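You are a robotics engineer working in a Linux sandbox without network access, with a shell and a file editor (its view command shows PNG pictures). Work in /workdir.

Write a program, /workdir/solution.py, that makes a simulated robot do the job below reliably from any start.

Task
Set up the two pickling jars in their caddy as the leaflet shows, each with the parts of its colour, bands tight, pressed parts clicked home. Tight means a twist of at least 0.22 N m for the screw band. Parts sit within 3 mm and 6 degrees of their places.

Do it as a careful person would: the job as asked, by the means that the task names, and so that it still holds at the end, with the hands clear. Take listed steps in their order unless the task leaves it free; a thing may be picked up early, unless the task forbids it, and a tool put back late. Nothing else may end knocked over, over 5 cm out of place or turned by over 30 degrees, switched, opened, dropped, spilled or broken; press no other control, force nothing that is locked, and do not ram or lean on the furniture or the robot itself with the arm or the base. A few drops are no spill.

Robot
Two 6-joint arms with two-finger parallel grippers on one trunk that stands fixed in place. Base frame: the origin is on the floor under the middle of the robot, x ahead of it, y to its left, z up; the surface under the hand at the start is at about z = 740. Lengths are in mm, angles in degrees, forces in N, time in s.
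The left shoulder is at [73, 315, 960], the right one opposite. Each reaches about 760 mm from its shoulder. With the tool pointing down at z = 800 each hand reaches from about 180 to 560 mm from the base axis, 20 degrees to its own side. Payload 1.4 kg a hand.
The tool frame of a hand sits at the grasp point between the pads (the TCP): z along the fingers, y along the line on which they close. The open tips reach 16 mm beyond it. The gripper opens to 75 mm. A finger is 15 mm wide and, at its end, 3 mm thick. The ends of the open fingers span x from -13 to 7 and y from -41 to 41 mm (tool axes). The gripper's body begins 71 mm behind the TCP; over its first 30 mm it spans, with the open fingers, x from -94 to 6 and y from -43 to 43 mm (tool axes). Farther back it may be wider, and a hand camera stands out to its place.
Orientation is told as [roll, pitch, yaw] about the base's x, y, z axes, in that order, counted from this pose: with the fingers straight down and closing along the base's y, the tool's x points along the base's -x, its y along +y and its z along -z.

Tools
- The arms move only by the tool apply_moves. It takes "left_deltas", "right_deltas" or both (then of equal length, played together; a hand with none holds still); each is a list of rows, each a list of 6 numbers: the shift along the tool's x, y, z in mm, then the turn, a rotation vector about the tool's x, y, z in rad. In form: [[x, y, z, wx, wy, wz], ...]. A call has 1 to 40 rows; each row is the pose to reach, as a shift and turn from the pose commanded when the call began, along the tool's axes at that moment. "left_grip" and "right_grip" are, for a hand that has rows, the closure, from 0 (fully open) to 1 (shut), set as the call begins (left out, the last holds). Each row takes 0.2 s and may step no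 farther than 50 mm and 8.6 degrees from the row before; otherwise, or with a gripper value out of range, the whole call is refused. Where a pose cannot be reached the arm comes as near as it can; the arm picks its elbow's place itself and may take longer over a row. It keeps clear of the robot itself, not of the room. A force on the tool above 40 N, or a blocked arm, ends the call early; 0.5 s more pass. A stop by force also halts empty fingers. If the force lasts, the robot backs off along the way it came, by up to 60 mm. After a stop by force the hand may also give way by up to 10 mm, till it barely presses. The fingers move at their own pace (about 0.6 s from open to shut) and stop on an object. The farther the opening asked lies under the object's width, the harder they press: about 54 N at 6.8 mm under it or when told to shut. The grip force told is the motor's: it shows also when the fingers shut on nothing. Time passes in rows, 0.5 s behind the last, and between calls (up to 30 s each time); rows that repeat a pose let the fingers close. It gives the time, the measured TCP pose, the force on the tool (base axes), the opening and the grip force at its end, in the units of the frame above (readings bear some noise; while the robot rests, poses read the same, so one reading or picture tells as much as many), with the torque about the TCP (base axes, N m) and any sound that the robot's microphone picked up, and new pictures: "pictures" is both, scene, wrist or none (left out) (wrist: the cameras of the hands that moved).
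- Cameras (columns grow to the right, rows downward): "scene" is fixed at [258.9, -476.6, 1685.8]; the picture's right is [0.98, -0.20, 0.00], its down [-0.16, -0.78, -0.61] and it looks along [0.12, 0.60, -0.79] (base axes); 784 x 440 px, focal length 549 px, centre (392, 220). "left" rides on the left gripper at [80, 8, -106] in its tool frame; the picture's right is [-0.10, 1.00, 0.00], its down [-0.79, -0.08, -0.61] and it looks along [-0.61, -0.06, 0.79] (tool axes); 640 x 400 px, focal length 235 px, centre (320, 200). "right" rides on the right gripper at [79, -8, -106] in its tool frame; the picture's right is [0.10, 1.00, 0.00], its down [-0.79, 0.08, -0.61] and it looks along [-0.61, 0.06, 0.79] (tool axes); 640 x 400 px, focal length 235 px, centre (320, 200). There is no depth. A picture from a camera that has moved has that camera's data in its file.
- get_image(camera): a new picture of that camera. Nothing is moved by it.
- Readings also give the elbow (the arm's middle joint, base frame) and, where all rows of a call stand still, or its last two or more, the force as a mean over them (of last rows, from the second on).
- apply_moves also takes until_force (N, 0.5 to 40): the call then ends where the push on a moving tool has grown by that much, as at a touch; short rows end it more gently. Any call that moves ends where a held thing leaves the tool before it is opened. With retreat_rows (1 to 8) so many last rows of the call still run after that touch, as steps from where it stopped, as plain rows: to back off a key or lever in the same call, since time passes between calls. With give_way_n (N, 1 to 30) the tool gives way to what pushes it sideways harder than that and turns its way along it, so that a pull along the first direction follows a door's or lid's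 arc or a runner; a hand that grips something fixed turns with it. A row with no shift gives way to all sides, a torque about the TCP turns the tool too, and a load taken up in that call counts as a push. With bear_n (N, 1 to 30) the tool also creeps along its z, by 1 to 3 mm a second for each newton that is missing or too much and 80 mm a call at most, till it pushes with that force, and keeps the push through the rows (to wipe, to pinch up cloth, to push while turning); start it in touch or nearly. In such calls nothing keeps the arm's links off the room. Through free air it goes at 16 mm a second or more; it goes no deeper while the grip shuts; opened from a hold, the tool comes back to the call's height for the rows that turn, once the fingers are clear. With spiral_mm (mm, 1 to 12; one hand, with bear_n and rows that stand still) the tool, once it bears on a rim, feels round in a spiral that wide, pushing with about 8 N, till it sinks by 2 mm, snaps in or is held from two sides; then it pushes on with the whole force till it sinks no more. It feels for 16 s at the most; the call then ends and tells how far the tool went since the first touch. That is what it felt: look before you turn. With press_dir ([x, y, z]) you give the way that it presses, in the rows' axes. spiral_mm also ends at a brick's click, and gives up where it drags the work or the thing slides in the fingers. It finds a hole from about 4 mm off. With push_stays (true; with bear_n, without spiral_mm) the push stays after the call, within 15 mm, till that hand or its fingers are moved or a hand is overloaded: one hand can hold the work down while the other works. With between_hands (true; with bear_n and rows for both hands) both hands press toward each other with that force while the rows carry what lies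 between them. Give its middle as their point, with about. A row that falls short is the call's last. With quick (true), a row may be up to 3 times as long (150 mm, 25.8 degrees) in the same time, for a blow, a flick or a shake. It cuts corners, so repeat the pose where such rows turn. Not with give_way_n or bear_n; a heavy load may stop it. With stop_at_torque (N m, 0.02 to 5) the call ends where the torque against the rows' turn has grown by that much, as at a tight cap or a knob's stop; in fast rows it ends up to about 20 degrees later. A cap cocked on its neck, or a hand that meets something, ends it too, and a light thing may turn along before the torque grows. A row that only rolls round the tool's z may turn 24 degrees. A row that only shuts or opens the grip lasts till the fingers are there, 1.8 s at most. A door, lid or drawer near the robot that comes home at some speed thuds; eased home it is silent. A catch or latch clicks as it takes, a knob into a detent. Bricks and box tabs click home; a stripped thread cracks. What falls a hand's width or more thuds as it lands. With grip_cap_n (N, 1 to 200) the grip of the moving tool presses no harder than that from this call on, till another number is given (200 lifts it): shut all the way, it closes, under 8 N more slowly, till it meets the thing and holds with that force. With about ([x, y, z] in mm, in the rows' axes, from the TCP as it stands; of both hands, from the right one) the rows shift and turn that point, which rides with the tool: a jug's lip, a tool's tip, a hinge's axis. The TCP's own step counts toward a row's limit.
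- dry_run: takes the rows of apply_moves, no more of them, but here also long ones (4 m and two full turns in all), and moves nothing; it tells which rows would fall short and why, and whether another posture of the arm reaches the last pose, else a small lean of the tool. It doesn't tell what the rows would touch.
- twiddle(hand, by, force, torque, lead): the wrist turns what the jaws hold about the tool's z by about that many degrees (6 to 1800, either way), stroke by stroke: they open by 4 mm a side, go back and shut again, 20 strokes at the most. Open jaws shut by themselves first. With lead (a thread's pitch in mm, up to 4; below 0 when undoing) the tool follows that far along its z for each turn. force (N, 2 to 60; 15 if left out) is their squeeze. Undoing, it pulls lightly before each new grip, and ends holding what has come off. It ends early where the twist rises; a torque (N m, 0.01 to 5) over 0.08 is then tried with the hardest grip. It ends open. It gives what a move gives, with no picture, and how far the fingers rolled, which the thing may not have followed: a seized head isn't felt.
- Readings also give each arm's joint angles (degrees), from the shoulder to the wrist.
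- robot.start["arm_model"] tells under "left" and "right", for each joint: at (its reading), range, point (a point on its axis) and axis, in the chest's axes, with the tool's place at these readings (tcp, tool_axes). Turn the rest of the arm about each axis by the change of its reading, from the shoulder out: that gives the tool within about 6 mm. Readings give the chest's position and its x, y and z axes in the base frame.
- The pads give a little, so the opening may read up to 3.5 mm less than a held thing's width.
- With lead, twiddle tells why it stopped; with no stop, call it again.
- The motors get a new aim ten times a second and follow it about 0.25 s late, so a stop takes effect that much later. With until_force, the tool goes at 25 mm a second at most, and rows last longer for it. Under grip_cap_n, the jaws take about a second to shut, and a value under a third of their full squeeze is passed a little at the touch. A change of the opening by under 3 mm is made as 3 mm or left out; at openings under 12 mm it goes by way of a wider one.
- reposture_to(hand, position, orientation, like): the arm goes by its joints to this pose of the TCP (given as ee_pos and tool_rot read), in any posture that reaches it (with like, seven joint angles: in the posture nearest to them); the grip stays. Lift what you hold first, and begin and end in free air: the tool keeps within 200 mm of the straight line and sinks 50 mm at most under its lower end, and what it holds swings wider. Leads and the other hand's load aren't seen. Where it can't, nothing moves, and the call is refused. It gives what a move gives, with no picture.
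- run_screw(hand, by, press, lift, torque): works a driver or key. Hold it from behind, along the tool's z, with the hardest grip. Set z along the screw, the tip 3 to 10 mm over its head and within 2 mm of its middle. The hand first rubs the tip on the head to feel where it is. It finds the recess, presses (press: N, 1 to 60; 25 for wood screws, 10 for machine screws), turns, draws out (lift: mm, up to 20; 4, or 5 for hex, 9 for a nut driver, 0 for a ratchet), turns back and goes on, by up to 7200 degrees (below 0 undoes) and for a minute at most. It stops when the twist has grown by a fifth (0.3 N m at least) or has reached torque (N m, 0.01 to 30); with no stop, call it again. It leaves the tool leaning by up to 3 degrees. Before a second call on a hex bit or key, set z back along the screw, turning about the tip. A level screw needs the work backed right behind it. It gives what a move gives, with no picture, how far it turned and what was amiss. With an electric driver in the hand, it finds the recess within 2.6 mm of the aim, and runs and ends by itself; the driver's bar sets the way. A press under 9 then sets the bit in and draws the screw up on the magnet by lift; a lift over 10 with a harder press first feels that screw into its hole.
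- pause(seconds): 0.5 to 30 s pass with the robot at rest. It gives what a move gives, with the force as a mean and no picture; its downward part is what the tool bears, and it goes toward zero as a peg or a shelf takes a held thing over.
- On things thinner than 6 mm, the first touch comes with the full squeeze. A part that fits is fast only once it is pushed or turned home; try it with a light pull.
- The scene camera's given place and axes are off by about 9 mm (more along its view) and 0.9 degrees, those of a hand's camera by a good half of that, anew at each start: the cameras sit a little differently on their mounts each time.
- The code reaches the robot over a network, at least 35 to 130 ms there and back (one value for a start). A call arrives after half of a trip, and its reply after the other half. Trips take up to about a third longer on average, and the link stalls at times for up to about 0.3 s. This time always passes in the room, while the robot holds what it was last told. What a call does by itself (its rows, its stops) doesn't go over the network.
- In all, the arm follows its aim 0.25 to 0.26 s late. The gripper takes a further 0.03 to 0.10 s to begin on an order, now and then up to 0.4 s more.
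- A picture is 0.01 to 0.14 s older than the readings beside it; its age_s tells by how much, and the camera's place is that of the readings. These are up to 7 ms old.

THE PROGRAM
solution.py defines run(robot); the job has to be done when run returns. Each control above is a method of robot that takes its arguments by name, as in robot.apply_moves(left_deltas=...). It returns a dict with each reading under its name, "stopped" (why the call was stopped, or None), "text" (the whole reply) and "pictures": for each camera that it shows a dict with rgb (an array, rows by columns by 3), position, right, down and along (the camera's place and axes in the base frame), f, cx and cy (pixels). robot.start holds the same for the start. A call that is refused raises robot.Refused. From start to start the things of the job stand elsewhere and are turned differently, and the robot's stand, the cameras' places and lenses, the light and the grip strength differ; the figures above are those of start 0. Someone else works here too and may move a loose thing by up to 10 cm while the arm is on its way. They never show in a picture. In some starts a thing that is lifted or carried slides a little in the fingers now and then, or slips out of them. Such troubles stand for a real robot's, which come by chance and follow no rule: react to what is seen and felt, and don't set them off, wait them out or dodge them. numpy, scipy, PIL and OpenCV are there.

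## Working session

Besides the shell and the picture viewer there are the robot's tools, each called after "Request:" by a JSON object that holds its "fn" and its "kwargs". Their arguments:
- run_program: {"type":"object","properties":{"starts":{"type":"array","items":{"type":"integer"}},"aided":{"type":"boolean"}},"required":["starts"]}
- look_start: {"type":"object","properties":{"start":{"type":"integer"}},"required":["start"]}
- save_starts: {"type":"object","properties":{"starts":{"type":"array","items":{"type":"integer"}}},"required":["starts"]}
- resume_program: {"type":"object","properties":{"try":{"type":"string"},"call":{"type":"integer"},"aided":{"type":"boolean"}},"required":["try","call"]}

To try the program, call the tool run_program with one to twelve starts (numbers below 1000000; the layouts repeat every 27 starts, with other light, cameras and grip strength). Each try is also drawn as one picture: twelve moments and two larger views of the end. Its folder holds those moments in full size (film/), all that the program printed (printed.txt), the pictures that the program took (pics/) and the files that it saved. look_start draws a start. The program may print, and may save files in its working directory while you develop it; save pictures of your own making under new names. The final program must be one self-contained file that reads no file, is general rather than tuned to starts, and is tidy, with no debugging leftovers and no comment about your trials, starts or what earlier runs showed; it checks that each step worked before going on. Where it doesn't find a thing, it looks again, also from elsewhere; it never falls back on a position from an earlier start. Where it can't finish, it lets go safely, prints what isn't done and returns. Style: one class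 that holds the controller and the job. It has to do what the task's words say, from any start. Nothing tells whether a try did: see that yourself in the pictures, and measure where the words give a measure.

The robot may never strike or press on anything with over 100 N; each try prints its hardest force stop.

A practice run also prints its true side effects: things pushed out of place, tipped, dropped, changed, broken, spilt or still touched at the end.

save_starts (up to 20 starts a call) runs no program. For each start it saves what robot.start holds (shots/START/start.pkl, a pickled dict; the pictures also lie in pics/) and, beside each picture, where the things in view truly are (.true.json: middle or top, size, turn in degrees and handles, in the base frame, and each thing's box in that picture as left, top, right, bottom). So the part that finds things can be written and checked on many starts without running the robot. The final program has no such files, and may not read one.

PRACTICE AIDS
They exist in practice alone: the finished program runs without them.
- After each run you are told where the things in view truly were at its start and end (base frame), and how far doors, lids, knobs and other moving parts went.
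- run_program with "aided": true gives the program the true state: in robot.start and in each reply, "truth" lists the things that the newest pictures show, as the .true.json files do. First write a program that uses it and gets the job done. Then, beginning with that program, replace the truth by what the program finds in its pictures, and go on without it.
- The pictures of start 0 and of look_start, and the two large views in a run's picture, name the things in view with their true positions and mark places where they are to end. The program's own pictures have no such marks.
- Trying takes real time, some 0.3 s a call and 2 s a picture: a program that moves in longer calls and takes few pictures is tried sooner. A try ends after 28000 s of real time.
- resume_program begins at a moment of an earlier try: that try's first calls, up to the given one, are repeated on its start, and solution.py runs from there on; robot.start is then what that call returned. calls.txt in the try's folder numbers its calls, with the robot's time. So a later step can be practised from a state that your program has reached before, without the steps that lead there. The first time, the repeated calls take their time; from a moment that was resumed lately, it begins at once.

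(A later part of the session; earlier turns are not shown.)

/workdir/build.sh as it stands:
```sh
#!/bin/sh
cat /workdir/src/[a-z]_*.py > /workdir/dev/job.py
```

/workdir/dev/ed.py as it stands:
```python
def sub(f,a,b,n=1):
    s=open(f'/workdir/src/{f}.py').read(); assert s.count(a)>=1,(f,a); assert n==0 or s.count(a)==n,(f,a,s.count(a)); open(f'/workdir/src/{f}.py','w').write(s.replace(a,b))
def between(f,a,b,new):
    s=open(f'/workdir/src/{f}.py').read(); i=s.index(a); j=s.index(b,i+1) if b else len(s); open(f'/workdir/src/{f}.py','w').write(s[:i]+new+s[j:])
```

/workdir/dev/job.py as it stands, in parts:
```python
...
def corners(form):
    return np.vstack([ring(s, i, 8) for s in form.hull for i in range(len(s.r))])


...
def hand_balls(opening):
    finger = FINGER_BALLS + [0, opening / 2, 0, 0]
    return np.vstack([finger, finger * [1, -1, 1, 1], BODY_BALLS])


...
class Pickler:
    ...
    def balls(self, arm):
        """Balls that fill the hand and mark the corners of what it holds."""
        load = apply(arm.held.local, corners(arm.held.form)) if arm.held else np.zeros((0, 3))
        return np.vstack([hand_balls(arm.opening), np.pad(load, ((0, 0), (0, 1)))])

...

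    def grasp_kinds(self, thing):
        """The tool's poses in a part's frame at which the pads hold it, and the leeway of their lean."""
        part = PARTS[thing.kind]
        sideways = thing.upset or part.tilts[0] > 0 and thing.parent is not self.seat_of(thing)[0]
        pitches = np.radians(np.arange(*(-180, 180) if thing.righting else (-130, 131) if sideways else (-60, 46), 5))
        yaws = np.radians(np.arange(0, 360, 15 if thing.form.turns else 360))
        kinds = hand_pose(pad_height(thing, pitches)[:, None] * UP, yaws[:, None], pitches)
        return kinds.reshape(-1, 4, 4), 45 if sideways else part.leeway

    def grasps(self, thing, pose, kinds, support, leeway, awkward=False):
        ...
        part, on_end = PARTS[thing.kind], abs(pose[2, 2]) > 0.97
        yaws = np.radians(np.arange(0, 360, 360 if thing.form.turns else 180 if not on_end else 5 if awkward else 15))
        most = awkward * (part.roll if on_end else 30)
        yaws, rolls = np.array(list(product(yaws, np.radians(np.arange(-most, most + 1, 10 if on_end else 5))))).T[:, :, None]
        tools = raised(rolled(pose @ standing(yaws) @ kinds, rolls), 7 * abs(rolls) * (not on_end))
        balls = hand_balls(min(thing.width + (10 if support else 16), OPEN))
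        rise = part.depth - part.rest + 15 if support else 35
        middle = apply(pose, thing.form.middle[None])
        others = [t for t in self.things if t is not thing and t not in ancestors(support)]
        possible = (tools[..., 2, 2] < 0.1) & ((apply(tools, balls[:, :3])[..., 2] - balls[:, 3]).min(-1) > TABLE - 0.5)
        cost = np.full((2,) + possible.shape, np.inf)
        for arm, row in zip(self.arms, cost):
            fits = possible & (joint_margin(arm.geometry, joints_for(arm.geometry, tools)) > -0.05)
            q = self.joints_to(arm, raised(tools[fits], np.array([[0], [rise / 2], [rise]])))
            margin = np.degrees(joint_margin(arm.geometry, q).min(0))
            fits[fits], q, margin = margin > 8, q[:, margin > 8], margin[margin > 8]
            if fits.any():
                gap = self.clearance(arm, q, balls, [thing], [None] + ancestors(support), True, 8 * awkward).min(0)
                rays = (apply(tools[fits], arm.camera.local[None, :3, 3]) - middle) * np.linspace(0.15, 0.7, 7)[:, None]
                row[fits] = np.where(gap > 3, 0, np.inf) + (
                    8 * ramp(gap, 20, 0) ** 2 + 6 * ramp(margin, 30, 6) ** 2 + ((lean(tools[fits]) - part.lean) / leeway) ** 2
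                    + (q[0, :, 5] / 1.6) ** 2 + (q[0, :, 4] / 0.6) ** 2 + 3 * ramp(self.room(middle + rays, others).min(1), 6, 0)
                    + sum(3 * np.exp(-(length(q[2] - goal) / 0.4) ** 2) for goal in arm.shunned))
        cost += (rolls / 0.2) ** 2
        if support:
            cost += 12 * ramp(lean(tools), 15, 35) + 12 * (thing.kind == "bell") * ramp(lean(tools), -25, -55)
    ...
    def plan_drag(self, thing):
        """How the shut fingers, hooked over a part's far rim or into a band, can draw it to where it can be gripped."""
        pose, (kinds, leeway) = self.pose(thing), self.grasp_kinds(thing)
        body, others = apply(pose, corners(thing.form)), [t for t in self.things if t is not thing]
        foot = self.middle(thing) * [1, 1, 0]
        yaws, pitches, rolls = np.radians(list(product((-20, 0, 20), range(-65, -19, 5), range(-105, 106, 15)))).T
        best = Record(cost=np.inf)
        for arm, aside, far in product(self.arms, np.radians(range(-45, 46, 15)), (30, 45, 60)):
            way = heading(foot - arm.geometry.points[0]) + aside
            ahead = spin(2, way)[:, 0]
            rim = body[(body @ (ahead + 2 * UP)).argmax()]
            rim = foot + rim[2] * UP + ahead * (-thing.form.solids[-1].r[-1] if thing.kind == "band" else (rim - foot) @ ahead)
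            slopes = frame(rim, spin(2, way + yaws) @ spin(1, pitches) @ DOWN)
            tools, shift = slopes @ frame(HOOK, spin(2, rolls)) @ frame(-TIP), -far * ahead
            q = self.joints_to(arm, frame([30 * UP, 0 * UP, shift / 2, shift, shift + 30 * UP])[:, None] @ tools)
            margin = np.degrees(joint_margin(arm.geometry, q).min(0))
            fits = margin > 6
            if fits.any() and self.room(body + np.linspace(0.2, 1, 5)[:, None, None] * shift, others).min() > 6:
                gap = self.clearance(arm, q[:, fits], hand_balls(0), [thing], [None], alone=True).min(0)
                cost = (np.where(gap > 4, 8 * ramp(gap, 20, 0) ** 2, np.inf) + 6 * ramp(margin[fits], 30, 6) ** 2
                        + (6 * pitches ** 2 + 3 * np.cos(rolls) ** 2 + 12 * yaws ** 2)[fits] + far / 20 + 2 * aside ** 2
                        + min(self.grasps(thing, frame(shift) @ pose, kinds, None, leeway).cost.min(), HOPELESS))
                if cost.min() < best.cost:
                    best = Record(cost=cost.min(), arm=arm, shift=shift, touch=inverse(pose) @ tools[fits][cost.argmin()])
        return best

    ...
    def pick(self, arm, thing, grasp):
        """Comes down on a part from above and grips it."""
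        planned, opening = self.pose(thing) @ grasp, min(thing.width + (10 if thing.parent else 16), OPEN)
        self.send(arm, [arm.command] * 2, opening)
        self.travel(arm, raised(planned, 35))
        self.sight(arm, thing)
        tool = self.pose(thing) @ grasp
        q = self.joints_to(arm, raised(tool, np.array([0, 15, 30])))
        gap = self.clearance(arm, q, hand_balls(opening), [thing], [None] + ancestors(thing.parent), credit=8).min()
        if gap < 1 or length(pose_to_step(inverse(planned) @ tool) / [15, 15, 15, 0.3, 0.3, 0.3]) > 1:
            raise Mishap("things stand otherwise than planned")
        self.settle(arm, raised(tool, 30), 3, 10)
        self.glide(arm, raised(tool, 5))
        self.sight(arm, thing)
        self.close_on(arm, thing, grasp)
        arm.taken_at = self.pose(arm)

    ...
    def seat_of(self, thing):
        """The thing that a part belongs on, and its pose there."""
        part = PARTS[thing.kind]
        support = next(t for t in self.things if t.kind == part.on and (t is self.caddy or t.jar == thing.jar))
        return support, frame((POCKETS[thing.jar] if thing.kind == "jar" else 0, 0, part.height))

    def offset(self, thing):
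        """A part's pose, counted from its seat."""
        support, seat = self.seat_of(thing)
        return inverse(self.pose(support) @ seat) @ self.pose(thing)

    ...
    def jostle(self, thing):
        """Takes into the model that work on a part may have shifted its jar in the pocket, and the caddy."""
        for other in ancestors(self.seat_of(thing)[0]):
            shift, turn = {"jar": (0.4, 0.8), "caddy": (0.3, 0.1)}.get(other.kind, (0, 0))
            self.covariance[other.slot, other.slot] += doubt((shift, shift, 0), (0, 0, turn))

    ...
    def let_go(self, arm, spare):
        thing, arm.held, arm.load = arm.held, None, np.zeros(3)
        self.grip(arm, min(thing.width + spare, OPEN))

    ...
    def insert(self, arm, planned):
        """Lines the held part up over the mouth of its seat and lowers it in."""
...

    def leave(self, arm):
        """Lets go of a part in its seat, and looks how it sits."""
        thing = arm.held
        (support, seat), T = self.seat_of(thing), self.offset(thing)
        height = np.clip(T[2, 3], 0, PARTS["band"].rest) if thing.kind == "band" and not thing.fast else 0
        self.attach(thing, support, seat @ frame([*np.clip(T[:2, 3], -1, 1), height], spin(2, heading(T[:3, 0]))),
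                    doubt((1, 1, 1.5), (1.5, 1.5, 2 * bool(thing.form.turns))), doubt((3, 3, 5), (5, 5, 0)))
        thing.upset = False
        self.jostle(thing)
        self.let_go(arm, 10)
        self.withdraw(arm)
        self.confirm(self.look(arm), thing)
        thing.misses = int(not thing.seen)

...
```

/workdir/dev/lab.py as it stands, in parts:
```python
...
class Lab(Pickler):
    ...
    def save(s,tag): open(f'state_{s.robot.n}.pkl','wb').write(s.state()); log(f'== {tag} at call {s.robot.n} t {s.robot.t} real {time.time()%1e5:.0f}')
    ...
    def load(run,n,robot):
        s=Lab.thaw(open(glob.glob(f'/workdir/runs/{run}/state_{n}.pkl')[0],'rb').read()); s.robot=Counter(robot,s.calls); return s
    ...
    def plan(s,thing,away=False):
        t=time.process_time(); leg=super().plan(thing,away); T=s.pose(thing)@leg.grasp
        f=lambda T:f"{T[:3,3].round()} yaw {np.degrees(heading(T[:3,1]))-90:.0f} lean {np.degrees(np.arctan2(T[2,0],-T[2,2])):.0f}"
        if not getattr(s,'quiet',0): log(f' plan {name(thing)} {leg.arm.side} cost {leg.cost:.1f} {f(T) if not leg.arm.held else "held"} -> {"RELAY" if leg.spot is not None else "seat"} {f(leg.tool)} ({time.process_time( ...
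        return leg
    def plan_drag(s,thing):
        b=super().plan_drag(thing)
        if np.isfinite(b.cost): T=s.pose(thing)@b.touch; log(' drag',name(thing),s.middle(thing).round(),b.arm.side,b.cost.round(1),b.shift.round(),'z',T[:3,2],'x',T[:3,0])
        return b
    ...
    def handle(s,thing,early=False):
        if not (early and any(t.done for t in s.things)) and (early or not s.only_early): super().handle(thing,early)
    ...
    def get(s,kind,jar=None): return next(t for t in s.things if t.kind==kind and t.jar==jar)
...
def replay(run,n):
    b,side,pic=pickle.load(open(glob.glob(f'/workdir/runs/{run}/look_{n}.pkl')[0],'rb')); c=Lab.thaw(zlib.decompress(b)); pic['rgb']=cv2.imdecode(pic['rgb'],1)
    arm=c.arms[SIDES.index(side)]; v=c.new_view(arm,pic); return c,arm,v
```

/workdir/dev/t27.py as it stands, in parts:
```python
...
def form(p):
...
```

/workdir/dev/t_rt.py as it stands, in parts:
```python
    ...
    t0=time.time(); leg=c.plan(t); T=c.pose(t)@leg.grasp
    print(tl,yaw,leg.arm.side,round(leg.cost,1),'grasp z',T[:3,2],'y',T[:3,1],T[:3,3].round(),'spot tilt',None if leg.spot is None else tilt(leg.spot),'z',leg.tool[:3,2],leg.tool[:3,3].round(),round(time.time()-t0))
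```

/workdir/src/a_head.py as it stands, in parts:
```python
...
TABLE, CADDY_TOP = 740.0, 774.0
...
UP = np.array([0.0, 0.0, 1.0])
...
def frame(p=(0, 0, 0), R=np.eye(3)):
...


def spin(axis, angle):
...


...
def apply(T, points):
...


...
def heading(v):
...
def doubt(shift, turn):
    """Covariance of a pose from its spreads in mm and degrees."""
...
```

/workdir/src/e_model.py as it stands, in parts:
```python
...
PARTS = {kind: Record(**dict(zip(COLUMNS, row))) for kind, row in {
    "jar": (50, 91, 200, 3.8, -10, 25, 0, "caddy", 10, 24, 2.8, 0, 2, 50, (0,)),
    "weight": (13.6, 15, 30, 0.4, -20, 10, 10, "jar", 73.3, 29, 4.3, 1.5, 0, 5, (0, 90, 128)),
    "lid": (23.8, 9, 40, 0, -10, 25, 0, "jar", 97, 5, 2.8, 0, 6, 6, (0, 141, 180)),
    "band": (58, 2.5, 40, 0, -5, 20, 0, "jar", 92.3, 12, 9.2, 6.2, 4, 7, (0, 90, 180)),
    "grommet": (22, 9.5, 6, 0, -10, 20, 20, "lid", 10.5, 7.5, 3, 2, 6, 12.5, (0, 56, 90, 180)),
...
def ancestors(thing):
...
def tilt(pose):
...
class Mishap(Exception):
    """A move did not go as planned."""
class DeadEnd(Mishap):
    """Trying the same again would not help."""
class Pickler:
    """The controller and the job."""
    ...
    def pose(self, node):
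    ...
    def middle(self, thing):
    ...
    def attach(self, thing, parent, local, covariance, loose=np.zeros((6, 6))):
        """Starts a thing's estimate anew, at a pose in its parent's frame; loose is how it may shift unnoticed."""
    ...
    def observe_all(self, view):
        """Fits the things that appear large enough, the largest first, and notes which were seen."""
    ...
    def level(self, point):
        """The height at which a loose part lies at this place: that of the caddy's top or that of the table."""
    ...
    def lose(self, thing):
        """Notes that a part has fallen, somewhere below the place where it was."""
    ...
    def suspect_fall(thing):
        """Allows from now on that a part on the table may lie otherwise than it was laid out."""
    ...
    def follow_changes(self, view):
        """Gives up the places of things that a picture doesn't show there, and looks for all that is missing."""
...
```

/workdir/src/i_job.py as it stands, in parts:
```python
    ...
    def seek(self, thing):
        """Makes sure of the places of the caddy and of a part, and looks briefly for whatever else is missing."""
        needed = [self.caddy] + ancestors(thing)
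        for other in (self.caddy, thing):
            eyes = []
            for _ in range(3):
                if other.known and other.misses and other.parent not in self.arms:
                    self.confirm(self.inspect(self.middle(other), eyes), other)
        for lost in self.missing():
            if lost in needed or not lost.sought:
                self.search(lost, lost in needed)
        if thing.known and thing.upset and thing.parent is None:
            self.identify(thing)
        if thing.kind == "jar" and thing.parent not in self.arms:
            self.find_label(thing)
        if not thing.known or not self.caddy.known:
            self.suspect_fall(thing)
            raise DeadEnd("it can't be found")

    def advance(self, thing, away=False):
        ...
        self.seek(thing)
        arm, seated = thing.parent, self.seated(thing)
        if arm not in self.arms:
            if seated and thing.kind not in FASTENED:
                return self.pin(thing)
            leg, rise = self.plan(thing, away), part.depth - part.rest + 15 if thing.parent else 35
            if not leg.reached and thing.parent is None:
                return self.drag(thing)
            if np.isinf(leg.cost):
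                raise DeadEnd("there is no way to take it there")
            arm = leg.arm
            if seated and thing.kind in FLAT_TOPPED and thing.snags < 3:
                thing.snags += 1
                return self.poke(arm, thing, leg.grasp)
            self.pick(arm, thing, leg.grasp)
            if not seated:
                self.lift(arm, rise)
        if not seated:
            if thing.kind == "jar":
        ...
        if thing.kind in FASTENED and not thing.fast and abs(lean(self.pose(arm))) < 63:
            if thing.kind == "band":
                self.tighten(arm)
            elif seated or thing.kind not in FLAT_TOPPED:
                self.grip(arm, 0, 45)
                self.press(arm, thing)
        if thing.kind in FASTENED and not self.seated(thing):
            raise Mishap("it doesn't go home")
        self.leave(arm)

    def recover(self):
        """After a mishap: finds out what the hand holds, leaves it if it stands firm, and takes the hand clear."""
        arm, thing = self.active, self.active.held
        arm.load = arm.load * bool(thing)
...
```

```bash
cd /workdir/dev; python - <<'E'
from ed import *
sub('g_plan','''        others = [t for t in self.things if t is not thing and t not in ancestors(support)]
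        possible = (tools[..., 2, 2] < 0.1) & ((apply(tools, balls[:, :3])[..., 2] - balls[:, 3]).min(-1) > TABLE - 0.5)
''','''        beneath, level = self.beneath(middle[0], support), TABLE if support else self.level(middle[0])
        others = [t for t in self.things if t is not thing and t not in beneath]
        possible = (tools[..., 2, 2] < 0.1) & ((apply(tools, balls[:, :3])[..., 2] - balls[:, 3]).min(-1) > level - 0.5)
''')
sub('g_plan','[thing], [None] + ancestors(support), True, 8 * awkward)','[thing], beneath, True, 8 * awkward)')
sub('g_plan','''    def grasp_kinds(self, thing):''','''    def beneath(self, point, support=None):
        """What bears a part at this place, with None for the table."""
        return [None] + ancestors(support or (self.caddy if self.level(point) > TABLE else None))

    def grasp_kinds(self, thing):''')
sub('g_plan','''        body, others = apply(pose, corners(thing.form)), [t for t in self.things if t is not thing]
        foot = self.middle(thing) * [1, 1, 0]
''','''        body, foot = apply(pose, corners(thing.form)), self.middle(thing) * [1, 1, 0]
        others = [t for t in self.things if t is not thing and t not in self.beneath(foot)]
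''')
sub('h_work','''hand_balls(opening), [thing], [None] + ancestors(thing.parent), credit=8).min()''','''hand_balls(opening), [thing], self.beneath(self.middle(thing), thing.parent), credit=8).min()''')
sub('h_work','''    def leave(self, arm):
        """Lets go of a part in its seat, and looks how it sits."""
        thing = arm.held
        (support, seat), T = self.seat_of(thing), self.offset(thing)
        height = np.clip(T[2, 3], 0, PARTS["band"].rest) if thing.kind == "band" and not thing.fast else 0
        self.attach(thing, support, seat @ frame([*np.clip(T[:2, 3], -1, 1), height], spin(2, heading(T[:3, 0]))),
                    doubt((1, 1, 1.5), (1.5, 1.5, 2 * bool(thing.form.turns))), doubt((3, 3, 5), (5, 5, 0)))
        thing.upset = False
        self.jostle(thing)
        self.let_go(arm, 10)
''','''    def put_in_seat(self, thing, T):
        """Takes into the model that a part has settled in its seat, from the pose T above it."""
        support, seat = self.seat_of(thing)
        height = np.clip(T[2, 3], 0, PARTS["band"].rest) if thing.kind == "band" and not thing.fast else 0
        self.attach(thing, support, seat @ frame([*np.clip(T[:2, 3], -1, 1), height], spin(2, heading(T[:3, 0]))),
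                    doubt((1, 1, 1.5), (1.5, 1.5, 2 * bool(thing.form.turns))), doubt((3, 3, 5), (5, 5, 0)))
        thing.upset = False
        self.jostle(thing)

    def leave(self, arm):
        """Lets go of a part in its seat, and looks how it sits."""
        thing = arm.held
        self.put_in_seat(thing, self.offset(thing))
        self.let_go(arm, 10)
''')
sub('i_job','''        if not thing.known or not self.caddy.known:
            self.suspect_fall(thing)
''','''        if thing.upset and not thing.known and thing.snags < 3 and self.seat_of(thing)[0].parent is not None:
            self.put_in_seat(thing, frame(10 * UP))
            thing.misses, thing.snags = 1, thing.snags + 1
            raise Mishap("it may have fallen into its seat")
        if not thing.known or not self.caddy.known:
            self.suspect_fall(thing)
''')
sub('i_job','''            if np.isinf(leg.cost):
                raise DeadEnd("there is no way to take it there")
''','''            if np.isinf(leg.cost) and thing.parent and not seated:
                self.lose(thing)
                raise Mishap("it can't lie as it seems to")
            if np.isinf(leg.cost):
                raise DeadEnd("there is no way to take it there")
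''')
sub('i_job','''                self.leave(arm)
            elif gone:
''','''                self.leave(arm)
                if gone and thing.misses and not (thing.fast or thing.threaded):
                    self.lose(thing)
            elif gone:
''')
E
../build.sh; grep -n "self.seat_of(thing)\[0\].parent is not None" -B12 -A8 ../src/i_job.py | head -5; cat > t_cd.py <<'E'
from lab import *
for n in (555,557):
    c,arm,v=replay('050_start134',n); t=c.get('grommet','orange'); c.lose(t); c.observe_all(v); t0=time.time(); c.follow_changes(v); c.quiet=True
    print(n,t.known,c.middle(t),tilt(t.local),time.time()-t0)
    if t.known:
        leg=c.plan(t); T=c.pose(t)@leg.grasp
        print(leg.arm.side,leg.reached,round(leg.cost,1),'grasp z',T[:3,2],'y',T[:3,1],T[:3,3].round(),'spot tilt',None if leg.spot is None else tilt(leg.spot),'z',leg.tool[:3,2],leg.tool[:3,3].round(),round(time.time()-t0))
        b=Pickler.plan_drag(c,t); print('drag',b.cost)
E
python t_cd.py
```

```text
97-        for other in (self.caddy, thing):
98-            eyes = []
99-            for _ in range(3):
100-                if other.known and other.misses and other.parent not in self.arms:
101-                    self.confirm(self.inspect(self.middle(other), eyes), other)
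555 True [ 541.59 -322.59  783.44] 56.001210169251735 0.168837308883667
left False inf grasp z [-0.74  0.62 -0.24] y [-0.46 -0.74 -0.5 ] [ 541. -323.  794.] spot tilt None z [0.68 0.33 0.65] [ 557. -273.  871.] 0
drag 6.616538765063135
557 True [ 536.56 -318.76  785.  ] 89.99926547032211 0.17556190490722656
right True 16.0 grasp z [ 0.15  0.21 -0.97] y [0.56 0.79 0.26] [ 541. -325.  796.] spot tilt 56.0 z [ 0.49  0.27 -0.83] [ 381. -200.  761.] 14
drag 9.528627903785758
```

```bash
cd /workdir/dev; python - <<'E'
from ed import *
sub('i_job','''        if thing.upset and not thing.known and thing.snags < 3 and self.seat_of(thing)[0].parent is not None:
''','''        if thing.upset and not thing.known and thing.snags < 3 and (thing.kind in ("jar", "tamper") or self.seat_of(thing)[0].done):
''')
E
../build.sh; cat > ../solution.py <<'E'
import sys; sys.path.insert(0,'/workdir/dev')
from lab import *
Lab.verbose=2
def run(robot):
    t=robot.start['t']
    if abs(t-960.7)<8: c=Lab.load('050_start134',555,robot); x=c.get('grommet','orange'); c.lose(x)
    elif abs(t-1332.3)<8: c=Lab.load('050_start127',865,robot); x=c.get('cap','orange')
    else: c=Lab.load('050_start172',160,robot); x=c.get('weight','orange')
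    c.handle(x); print(t,x.done); c.save('end')
E
```

```text
(no output)
```

Request:
{"fn": "resume_program", "kwargs": {"try": "050_start172", "call": 160}}

```text
start 172: the program ran to its end; ended at 464 s after 62 calls; force stops 0; side effects: none; picture: runs/051_start172/film.png
truly, at the start (base frame, mm): jar caddy middle [367.0, 165.0, 757.0], turned 84.0 degrees; cabbage jar middle [229.0, 442.0, 791.0], turned -147.0 degrees; pickle weight middle [191.0, 309.0, 754.0], turned 48.0 degrees; purple jar lid middle [351.0, 398.0, 749.0], turned -153.0 degrees; float bell middle [505.0, 359.0, 755.0], turned 67.0 degrees; carrot jar middle [335.0, -317.0, 791.0], turned -144.0 degrees; pickle weight middle [322.0, -98.0, 754.0], turned 99.0 degrees; orange jar lid middle [254.0, -225.0, 749.0], turned 95.0 degrees; float bell middle [233.0, 113.0, 755.0], turned 49.0 degrees; wooden tamper middle [250.0, 204.0, 803.0], turned -87.0 degrees; screw band middle [561.0, 478.0, 747.0], turned -68.0 degrees; purple grommet middle [254.0, 260.0, 748.0], turned 164.0 degrees; purple airlock middle [404.0, 590.0, 756.0], turned -113.0 degrees; purple dust cap middle [353.0, 508.0, 747.0], turned -161.0 degrees; screw band middle [522.0, 50.0, 747.0], turned 129.0 degrees; orange grommet middle [229.0, -125.0, 748.0], turned 91.0 degrees
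truly, at the end (base frame, mm): jar caddy middle [367.0, 165.0, 757.0], turned 84.0 degrees; cabbage jar middle [359.0, 98.0, 801.0], turned 83.0 degrees; pickle weight middle [374.0, 231.0, 837.0], turned 54.0 degrees; purple jar lid middle [351.0, 398.0, 749.0], turned -153.0 degrees; float bell middle [505.0, 359.0, 755.0], turned 67.0 degrees; carrot jar middle [374.0, 232.0, 801.0], turned 84.0 degrees; pickle weight middle [322.0, -98.0, 754.0], turned 99.0 degrees; orange jar lid middle [254.0, -225.0, 749.0], turned 95.0 degrees; wooden tamper middle [250.0, 204.0, 803.0], turned -87.0 degrees; screw band middle [561.0, 478.0, 747.0], turned -68.0 degrees; purple grommet middle [254.0, 260.0, 748.0], turned 164.0 degrees; purple airlock middle [404.0, 590.0, 756.0], turned -113.0 degrees; purple dust cap middle [353.0, 508.0, 747.0], turned -161.0 degrees; screw band middle [522.0, 50.0, 747.0], turned 129.0 degrees; orange grommet middle [229.0, -125.0, 748.0], turned 91.0 degrees; orange airlock middle [543.0, -127.0, 756.0], turned -17.0 degrees
orange weight: the arm can't get there
orange weight: the arm can't get there
361.5 True
```

Request:
{"fn": "resume_program", "kwargs": {"try": "050_start134", "call": 555}}

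```text
start 134: the program ran to its end; ended at 1185 s after 97 calls; force stops 0; side effects: none; picture: runs/052_start134/film.png
truly, at the start (base frame, mm): jar caddy middle [556.0, -194.0, 757.0], turned -91.0 degrees; cabbage jar middle [421.0, -151.0, 791.0], turned -100.0 degrees; pickle weight middle [392.0, -451.0, 754.0], turned -136.0 degrees; purple jar lid middle [389.0, 22.0, 749.0], turned -31.0 degrees; float bell middle [710.0, -96.0, 755.0], turned -54.0 degrees; carrot jar middle [356.0, -560.0, 791.0], turned 173.0 degrees; pickle weight middle [384.0, -69.0, 754.0], turned -69.0 degrees; orange jar lid middle [650.0, -674.0, 749.0], turned -144.0 degrees; float bell middle [712.0, -203.0, 755.0], turned 99.0 degrees; wooden tamper middle [450.0, -305.0, 803.0], turned -81.0 degrees; screw band middle [591.0, -6.0, 747.0], turned -92.0 degrees; purple grommet middle [580.0, 253.0, 748.0], turned 143.0 degrees; purple airlock middle [475.0, 123.0, 756.0], turned -145.0 degrees; purple dust cap middle [481.0, 228.0, 747.0], turned -58.0 degrees; screw band middle [503.0, -469.0, 747.0], turned -152.0 degrees; orange grommet middle [549.0, -367.0, 748.0], turned -121.0 degrees
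truly, at the end (base frame, mm): jar caddy middle [556.0, -195.0, 757.0], turned -91.0 degrees; cabbage jar middle [558.0, -127.0, 801.0], turned -93.0 degrees; pickle weight middle [552.0, -263.0, 837.0], turned -106.0 degrees; purple jar lid middle [557.0, -126.0, 856.0], turned -64.0 degrees; float bell middle [710.0, -96.0, 755.0], turned -54.0 degrees; carrot jar middle [554.0, -262.0, 801.0], turned -94.0 degrees; pickle weight middle [559.0, -126.0, 837.0], turned -88.0 degrees; orange jar lid middle [555.0, -262.0, 856.0], turned -119.0 degrees; float bell middle [712.0, -203.0, 755.0], turned 99.0 degrees; wooden tamper middle [450.0, -305.0, 803.0], turned -81.0 degrees; screw band middle [558.0, -127.0, 849.0], turned 153.0 degrees; purple grommet middle [557.0, -126.0, 866.0], turned 93.0 degrees; purple airlock middle [479.0, 116.0, 756.0], turned -55.0 degrees; purple dust cap middle [481.0, 228.0, 747.0], turned -58.0 degrees; screw band middle [554.0, -262.0, 849.0], turned 124.0 degrees; orange grommet middle [555.0, -262.0, 866.0], turned -59.0 degrees
orange grommet: no clear path
960.8 True
```

Request:
{"fn": "resume_program", "kwargs": {"try": "050_start127", "call": 865}}

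```text
start 127: the program ran to its end; ended at 1525 s after 103 calls; force stops 0; side effects: none; picture: runs/053_start127/film.png
truly, at the start (base frame, mm): jar caddy middle [381.0, -28.0, 757.0], turned -176.0 degrees; cabbage jar middle [490.0, 102.0, 791.0], turned 85.0 degrees; pickle weight middle [283.0, 214.0, 754.0], turned 82.0 degrees; purple jar lid middle [571.0, -117.0, 749.0], turned -161.0 degrees; float bell middle [257.0, 94.0, 755.0], turned -49.0 degrees; carrot jar middle [481.0, -164.0, 791.0], turned 134.0 degrees; pickle weight middle [531.0, -286.0, 754.0], turned -83.0 degrees; orange jar lid middle [601.0, -507.0, 749.0], turned -61.0 degrees; float bell middle [434.0, -513.0, 755.0], turned -15.0 degrees; wooden tamper middle [383.0, -156.0, 803.0], turned -115.0 degrees; screw band middle [382.0, 93.0, 747.0], turned -42.0 degrees; purple grommet middle [394.0, 307.0, 748.0], turned 142.0 degrees; purple airlock middle [593.0, 151.0, 756.0], turned 8.0 degrees; purple dust cap middle [395.0, 188.0, 747.0], turned 120.0 degrees; screw band middle [280.0, -187.0, 747.0], turned -63.0 degrees; orange grommet middle [570.0, -337.0, 748.0], turned -99.0 degrees
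truly, at the end (base frame, mm): jar caddy middle [380.0, -27.0, 757.0], turned -176.0 degrees; cabbage jar middle [448.0, -23.0, 801.0], turned -178.0 degrees; pickle weight middle [448.0, -23.0, 837.0], turned 55.0 degrees; purple jar lid middle [447.0, -23.0, 856.0], turned -139.0 degrees; float bell middle [447.0, -23.0, 901.0], turned -56.0 degrees; carrot jar middle [313.0, -32.0, 801.0], turned -176.0 degrees; pickle weight middle [313.0, -32.0, 837.0], turned -34.0 degrees; orange jar lid middle [313.0, -32.0, 856.0], turned 4.0 degrees; float bell middle [312.0, -33.0, 901.0], turned 48.0 degrees; wooden tamper middle [383.0, -156.0, 803.0], turned -115.0 degrees; screw band middle [448.0, -23.0, 849.0], turned -150.0 degrees; purple grommet middle [447.0, -23.0, 866.0], turned 105.0 degrees; purple airlock middle [447.0, -23.0, 890.0], turned 117.0 degrees; purple dust cap middle [447.0, -23.0, 916.0], turned 91.0 degrees; screw band middle [313.0, -32.0, 849.0], turned -139.0 degrees; orange grommet middle [313.0, -32.0, 866.0], turned -19.0 degrees
1332.3 True
```

```bash
cd /workdir/runs; for r in 051* 052* 053*; do echo "#### $r"; grep -v "glide\|settle\|inspect" $r/log.txt | cut -c1-190 | head -70; done
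```

```text
#### 051_start172
== o.weight at call 160 t 0 real 83811
 plan o.weight left cost 8.8 [191. 311. 772.] yaw 90 lean -20 -> seat [369. 238. 856.] yaw -6 lean -20 (5.8s)
   [163] left hand out of reach, approached as far as the arm can: row 17 (row 17: the arm would meet the robot's body; short by 4.0 mm and 2.0 degrees)
MISHAP [163] o.weight: the arm can't get there ['pick', 'travel', 'follow', 'send']
  recover [163-166]  F [ 0.2 -0.2 -0.3] Mz 0.01 w 30.0
== o.weight at call 166 t 386.6 real 83830
 plan o.weight left cost 19.6 [191. 314. 772.] yaw 70 lean 5 -> seat [373. 237. 856.] yaw 39 lean 5 (5.9s)
   [168] left hand out of reach, approached as far as the arm can: row 24 (row 24: the arm would meet the robot's body; short by 4.0 mm and 1.0 degrees)
MISHAP [168] o.weight: the arm can't get there ['pick', 'travel', 'follow', 'send']
  recover [168-171]  F [-0.9 -0.4 -1.1] Mz -0.02 w 30.0
== o.weight at call 171 t 404.2 real 83845
 plan o.weight left cost 33.7 [192. 315. 772.] yaw 65 lean 15 -> seat [374. 239. 857.] yaw 69 lean 15 (5.3s)
   look 174: o.weight(113,1.00,0.69)
   look 176: o.weight(121,0.86,0.56) p.grommet(72,1.00,0.81)
  close_on [176-179]  F [ 0.7 -0.   3.5] Mz 0.0 w 12.9
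   look 181: o.weight(126,0.65,0.62)
 plan o.weight left cost 13.3 held -> seat [374. 238. 856.] yaw 69 lean 15 (2.5s)
   look 184: o.weight(130,0.96,0.61) off [ 2.2  1.2 46.7] tilt 0.7
   look 190: o.jar(198,0.93,0.81) o.weight(130,0.97,0.59) off [-0.9  0.8 32.2] tilt 0.3
   look 195: o.jar(209,0.95,0.84) o.weight(131,0.95,0.63) off [ 0.4  0.  32. ] tilt 0.1
   look 203: o.jar(231,0.88,0.86) o.weight(131,0.91,0.64) off [-2.1 -0.5  3.5] tilt 0.6
   look 208: o.jar(232,0.88,0.86) o.weight(131,0.92,0.62) off [-2.  -0.5  3.5] tilt 0.6
   look 213: o.jar(232,0.88,0.85) o.weight(131,0.91,0.62) off [-2.  -0.5  3.6] tilt 0.6
   look 218: o.jar(233,0.87,0.86) o.weight(131,0.91,0.63) off [-2.1 -0.5  3.8] tilt 0.6
  insert [181-218] off [-2.1 -0.5  3.8] tilt 0.6 F [1.2 0.  6.6] Mz 0.04 w 12.9
   look 222: o.jar(220,0.87,0.83) o.weight(112,1.00,0.77)
  leave [218-222]  F [-1.3 -0.4 -0.9] Mz -0.01 w 23.7
== o.weight at call 222 t 463.5 real 83921
 DONE o.weight [-1.5 -0.1  2.2] tilt 0.9 
== end at call 222 t 463.5 real 83921
#### 052_start134
== o.grommet at call 555 t 0 real 84980
   look 557: FOUND o.grommet [ 535. -318.  774.]
   look 559: o.lid(31,1.00,0.80) o.band(113,0.96,0.77)
   look 561: p.lid!(13,1.00,0.33)
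IDENTIFIED [561] o.grommet [ 540. -323.  783.] tilt 56.0 yaw 144.0
 plan o.grommet left cost inf [ 540. -324.  794.] yaw -216 lean -74 -> seat [ 557. -273.  871.] yaw 26 lean -131 (0.1s)
 drag o.grommet [ 540. -323.  783.] right 6.3 [-53. -27.  -0.] z [ 0.3   0.16 -0.94] x [-0.46  0.89  0.  ]
   look 565: o.jar(220,0.96,0.90) o.lid(114,1.00,0.75) o.band(237,0.87,0.84) o.grommet(66,1.00,0.89)
   look 567: o.jar(246,0.94,0.91) o.lid(122,0.93,0.75) o.band(229,0.78,0.84) o.grommet(74,1.00,0.81) .tamper(204,0.90,0.62)
   look 575: o.grommet!(64,0.66,0.43) .tamper(180,0.88,0.67) .holder(133,0.91,0.82)
  drag [561-575]  F [ 0.1  0.1 -0.6] Mz 0.01 w 30.0
== o.grommet at call 575 t 1004.1 real 85019
   look 577:
   look 579:
IDENTIFIED [579] o.grommet [ 597. -347.  751.] tilt 90.0 yaw -142.0
 plan o.grommet right cost 15.7 [ 583. -358.  757.] yaw 38 lean -45 -> RELAY [ 380. -277.  768.] yaw 73 lean 37 (12.5s)
   look 582: o.grommet(75,0.99,0.76)
   look 585: o.grommet(75,0.95,0.79)
  close_on [585-589]  F [-0.7  0.2  0.8] Mz 0.0 w 18.1
   look 591: o.jar(138,0.58,0.73) o.grommet(61,0.77,0.78)
 plan o.grommet right cost 8.1 held -> RELAY [ 380. -274.  766.] yaw 88 lean 44 (8.2s)
MISHAP [592] o.grommet: no clear path ['g', 'set_down', 'travel', 'route']
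  recover [592-595]  F [-0.7  0.3  0.2] Mz -0.03 w 15.0
== o.grommet at call 595 t 1094.0 real 85170
 plan o.grommet right cost 8.4 held -> RELAY [ 380. -386.  766.] yaw -92 lean 44 (7.6s)
   look 597: o.grommet(56,0.69,0.62)
  bear [600-602] 1  F [0.  0.9 0.2] Mz 0.01 w 15.0
   look 606: o.grommet(69,1.00,0.81)
  set_down [595-606]  F [ 1.8 -1.7 -0.6] Mz 0.03 w 38.0
== o.grommet at call 606 t 1119.4 real 85206
 plan o.grommet right cost 2.2 [ 376. -381.  767.] yaw -17 lean -15 -> seat [ 558. -270.  885.] yaw -4 lean -16 (0.1s)
   look 609: o.grommet(73,0.74,0.89)
   look 611: o.grommet(80,0.94,0.84)
  close_on [611-618]  F [ 0.   0.5 -0.1] Mz 0.02 w 18.3
   look 620: o.grommet(65,0.62,0.64)
 plan o.grommet right cost 2.2 held -> seat [ 563. -268.  885.] yaw -4 lean -16 (0.0s)
   look 622: o.lid(85,1.00,0.86) o.band(214,0.96,0.83) o.grommet(64,0.63,0.57) off [ 4.9 -0.7 27. ] tilt 0.1
   look 629: o.lid(63,1.00,0.81) o.band(197,0.92,0.86) o.grommet(82,0.97,0.80) off [-0.2 -0.1 12.7] tilt 0.0
  bear [630-632] 6 off [ 0.8  0.5 -0.6] tilt 0.2 F [ 2.  -0.5  2.7] Mz 0.0 w 21.4
  insert [620-632] off [ 0.8  0.5 -0.6] tilt 0.2 F [ 2.  -0.5  2.7] Mz 0.0 w 21.4
   look 636: o.lid(39,1.00,0.74) o.band(195,0.92,0.82) o.grommet(72,1.00,0.86)
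  leave [632-636]  F [-2.1  0.4 -1.3] Mz 0.0 w 32.5
== o.grommet at call 636 t 1164.3 real 85258
 plan o.grommet right cost 4.0 [ 558. -270.  885.] yaw -3 lean -21 -> seat [ 558. -270.  885.] yaw -4 lean -21 (0.1s)
   look 639: o.lid(39,1.00,0.77) o.band(194,0.95,0.78) o.grommet(72,1.00,0.82)
   look 641: o.lid(39,1.00,0.76) o.band(206,0.92,0.81) o.grommet(67,0.99,0.88)
   [649] heard: snap
  press [645-651]  F [-0.2  0.  -0.4] Mz -0.01 w 12.5
  poke [636-652]  F [-3.1  0.1 -0.4] Mz -0.02 w 12.5
== o.grommet at call 652 t 1185.2 real 85296
 DONE o.grommet [ 0.6  0.2 -0.4] tilt 0.4 
== end at call 652 t 1185.2 real 85296
#### 053_start127
== o.cap at call 865 t 0 real 86870
   look 867: FOUND o.cap [ 419. -266.  754.]
   look 869:
   look 872:
   look 875:
IDENTIFIED [875] o.cap [ 419. -267.  747.] tilt 180.0 yaw -84.0
 plan o.cap right cost 21.7 [ 413. -265.  758.] yaw -15 lean -45 -> RELAY [ 385. -370.  767.] yaw 64 lean 45 (5.4s)
   look 878: o.cap(159,0.80,0.68)
   look 880: o.cap(156,0.53,0.77)
  close_on [880-888]  F [ 0.4 -0.3 -0.1] Mz 0.01 w 37.4
   look 890: o.cap(166,0.54,0.72)
 plan o.cap right cost 19.5 held -> RELAY [ 385. -370.  767.] yaw 64 lean 45 (3.8s)
   look 893: o.cap(166,0.47,0.66)
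  bear [896-898] 1  F [-1.  -0.5  0.9] Mz -0.03 w 37.4
  set_down [890-901]  F [ 0.8  0.6 -0.8] Mz 0.0 w 55.5
== o.cap at call 901 t 1414.1 real 86935
   look 903: FOUND o.cap [ 384. -384.  759.]
   look 905:
   look 908:
   look 910:
IDENTIFIED [910] o.cap [ 387. -379.  759.] tilt 90.0 yaw -115.0
 plan o.cap right cost 4.9 [ 383. -388.  767.] yaw -115 lean 35 -> seat [305. -41. 926.] yaw 50 lean -55 (0.1s)
   look 914: o.cap(86,0.74,0.71)
   look 916: o.cap(108,0.67,0.62)
  close_on [916-921]  F [ 0.1 -0.2  1. ] Mz 0.01 w 38.1
   look 923: o.cap(114,0.65,0.68)
 plan o.cap right cost 2.1 held -> seat [305. -41. 927.] yaw 50 lean -55 (0.0s)
   look 926: o.grommet(24,1.00,0.79) o.airlock(153,0.75,0.63) o.cap(114,0.76,0.64) off [-0.7 -0.1 27.6] tilt 0.3
   look 929: o.lid(44,1.00,0.71) o.grommet(32,1.00,0.88) o.airlock(154,0.77,0.69) o.cap(114,0.78,0.60) off [ 0.1  1.2 14.4] tilt 0.1
   look 932: o.lid(44,1.00,0.69) o.band(135,0.85,0.87) o.grommet(32,1.00,0.74) o.airlock(143,0.78,0.68) o.cap(114,0.78,0.64) off [-0.8 -0.1 13.3] tilt 0.2
  bear [933-935] 3 off [ 5.9 -1.2 11.8] tilt 2.2 F [-0.2  0.5 -0.3] Mz -0.02 w 38.1
  bear [935-937] 6 off [ 5.7 -1.1 11.5] tilt 2.1 F [-0.7 -0.5  0.3] Mz -0.04 w 38.1
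   look 943: o.lid(44,1.00,0.74) o.band(141,0.86,0.88) o.grommet(32,1.00,0.73) o.airlock(140,0.78,0.69) o.cap(115,0.74,0.57) off [-1.   0.5 12.5] tilt 0.6
   look 947: o.lid(44,1.00,0.78) o.grommet(32,1.00,0.75) o.airlock(155,0.76,0.60) o.cap(114,0.73,0.63) off [ 0.5  0.4 14.7] tilt 0.1
  bear [949-951] 4 off [-0.4  0.2  1.4] tilt 0.1 F [-0.3  0.3 -0.5] Mz -0.04 w 38.1
  insert [923-951] off [-0.4  0.2  1.4] tilt 0.1 F [-0.3  0.3 -0.5] Mz -0.04 w 38.1
   look 955: o.grommet(25,1.00,0.78) o.airlock(112,0.74,0.65) o.cap(125,0.88,0.61)
  leave [951-955]  F [-0.2  0.2 -0.6] Mz 0.0 w 49.2
== o.cap at call 955 t 1503.6 real 87019
 plan o.cap right cost 2.2 [307. -37. 931.] yaw 35 lean -14 -> seat [307. -37. 929.] yaw 35 lean -15 (0.2s)
   look 958: p.lid!(22,1.00,0.28) o.airlock(69,0.27,0.77) o.cap(111,0.97,0.76)
   look 960: p.lid!(22,1.00,0.25) o.lid(22,1.00,0.47) o.airlock(79,0.38,0.78) o.cap(109,0.97,0.78)
   [965] heard: snap
  press [961-967]  F [ 0.3 -0.3  2.2] Mz -0.03 w 12.9
  poke [955-968]  F [ 0.3 -0.2 -0.7] Mz 0.01 w 12.9
== o.cap at call 968 t 1525.4 real 87049
 DONE o.cap [-0.3 -0.4  2. ] tilt 0.8 
== end at call 968 t 1525.4 real 87049
```

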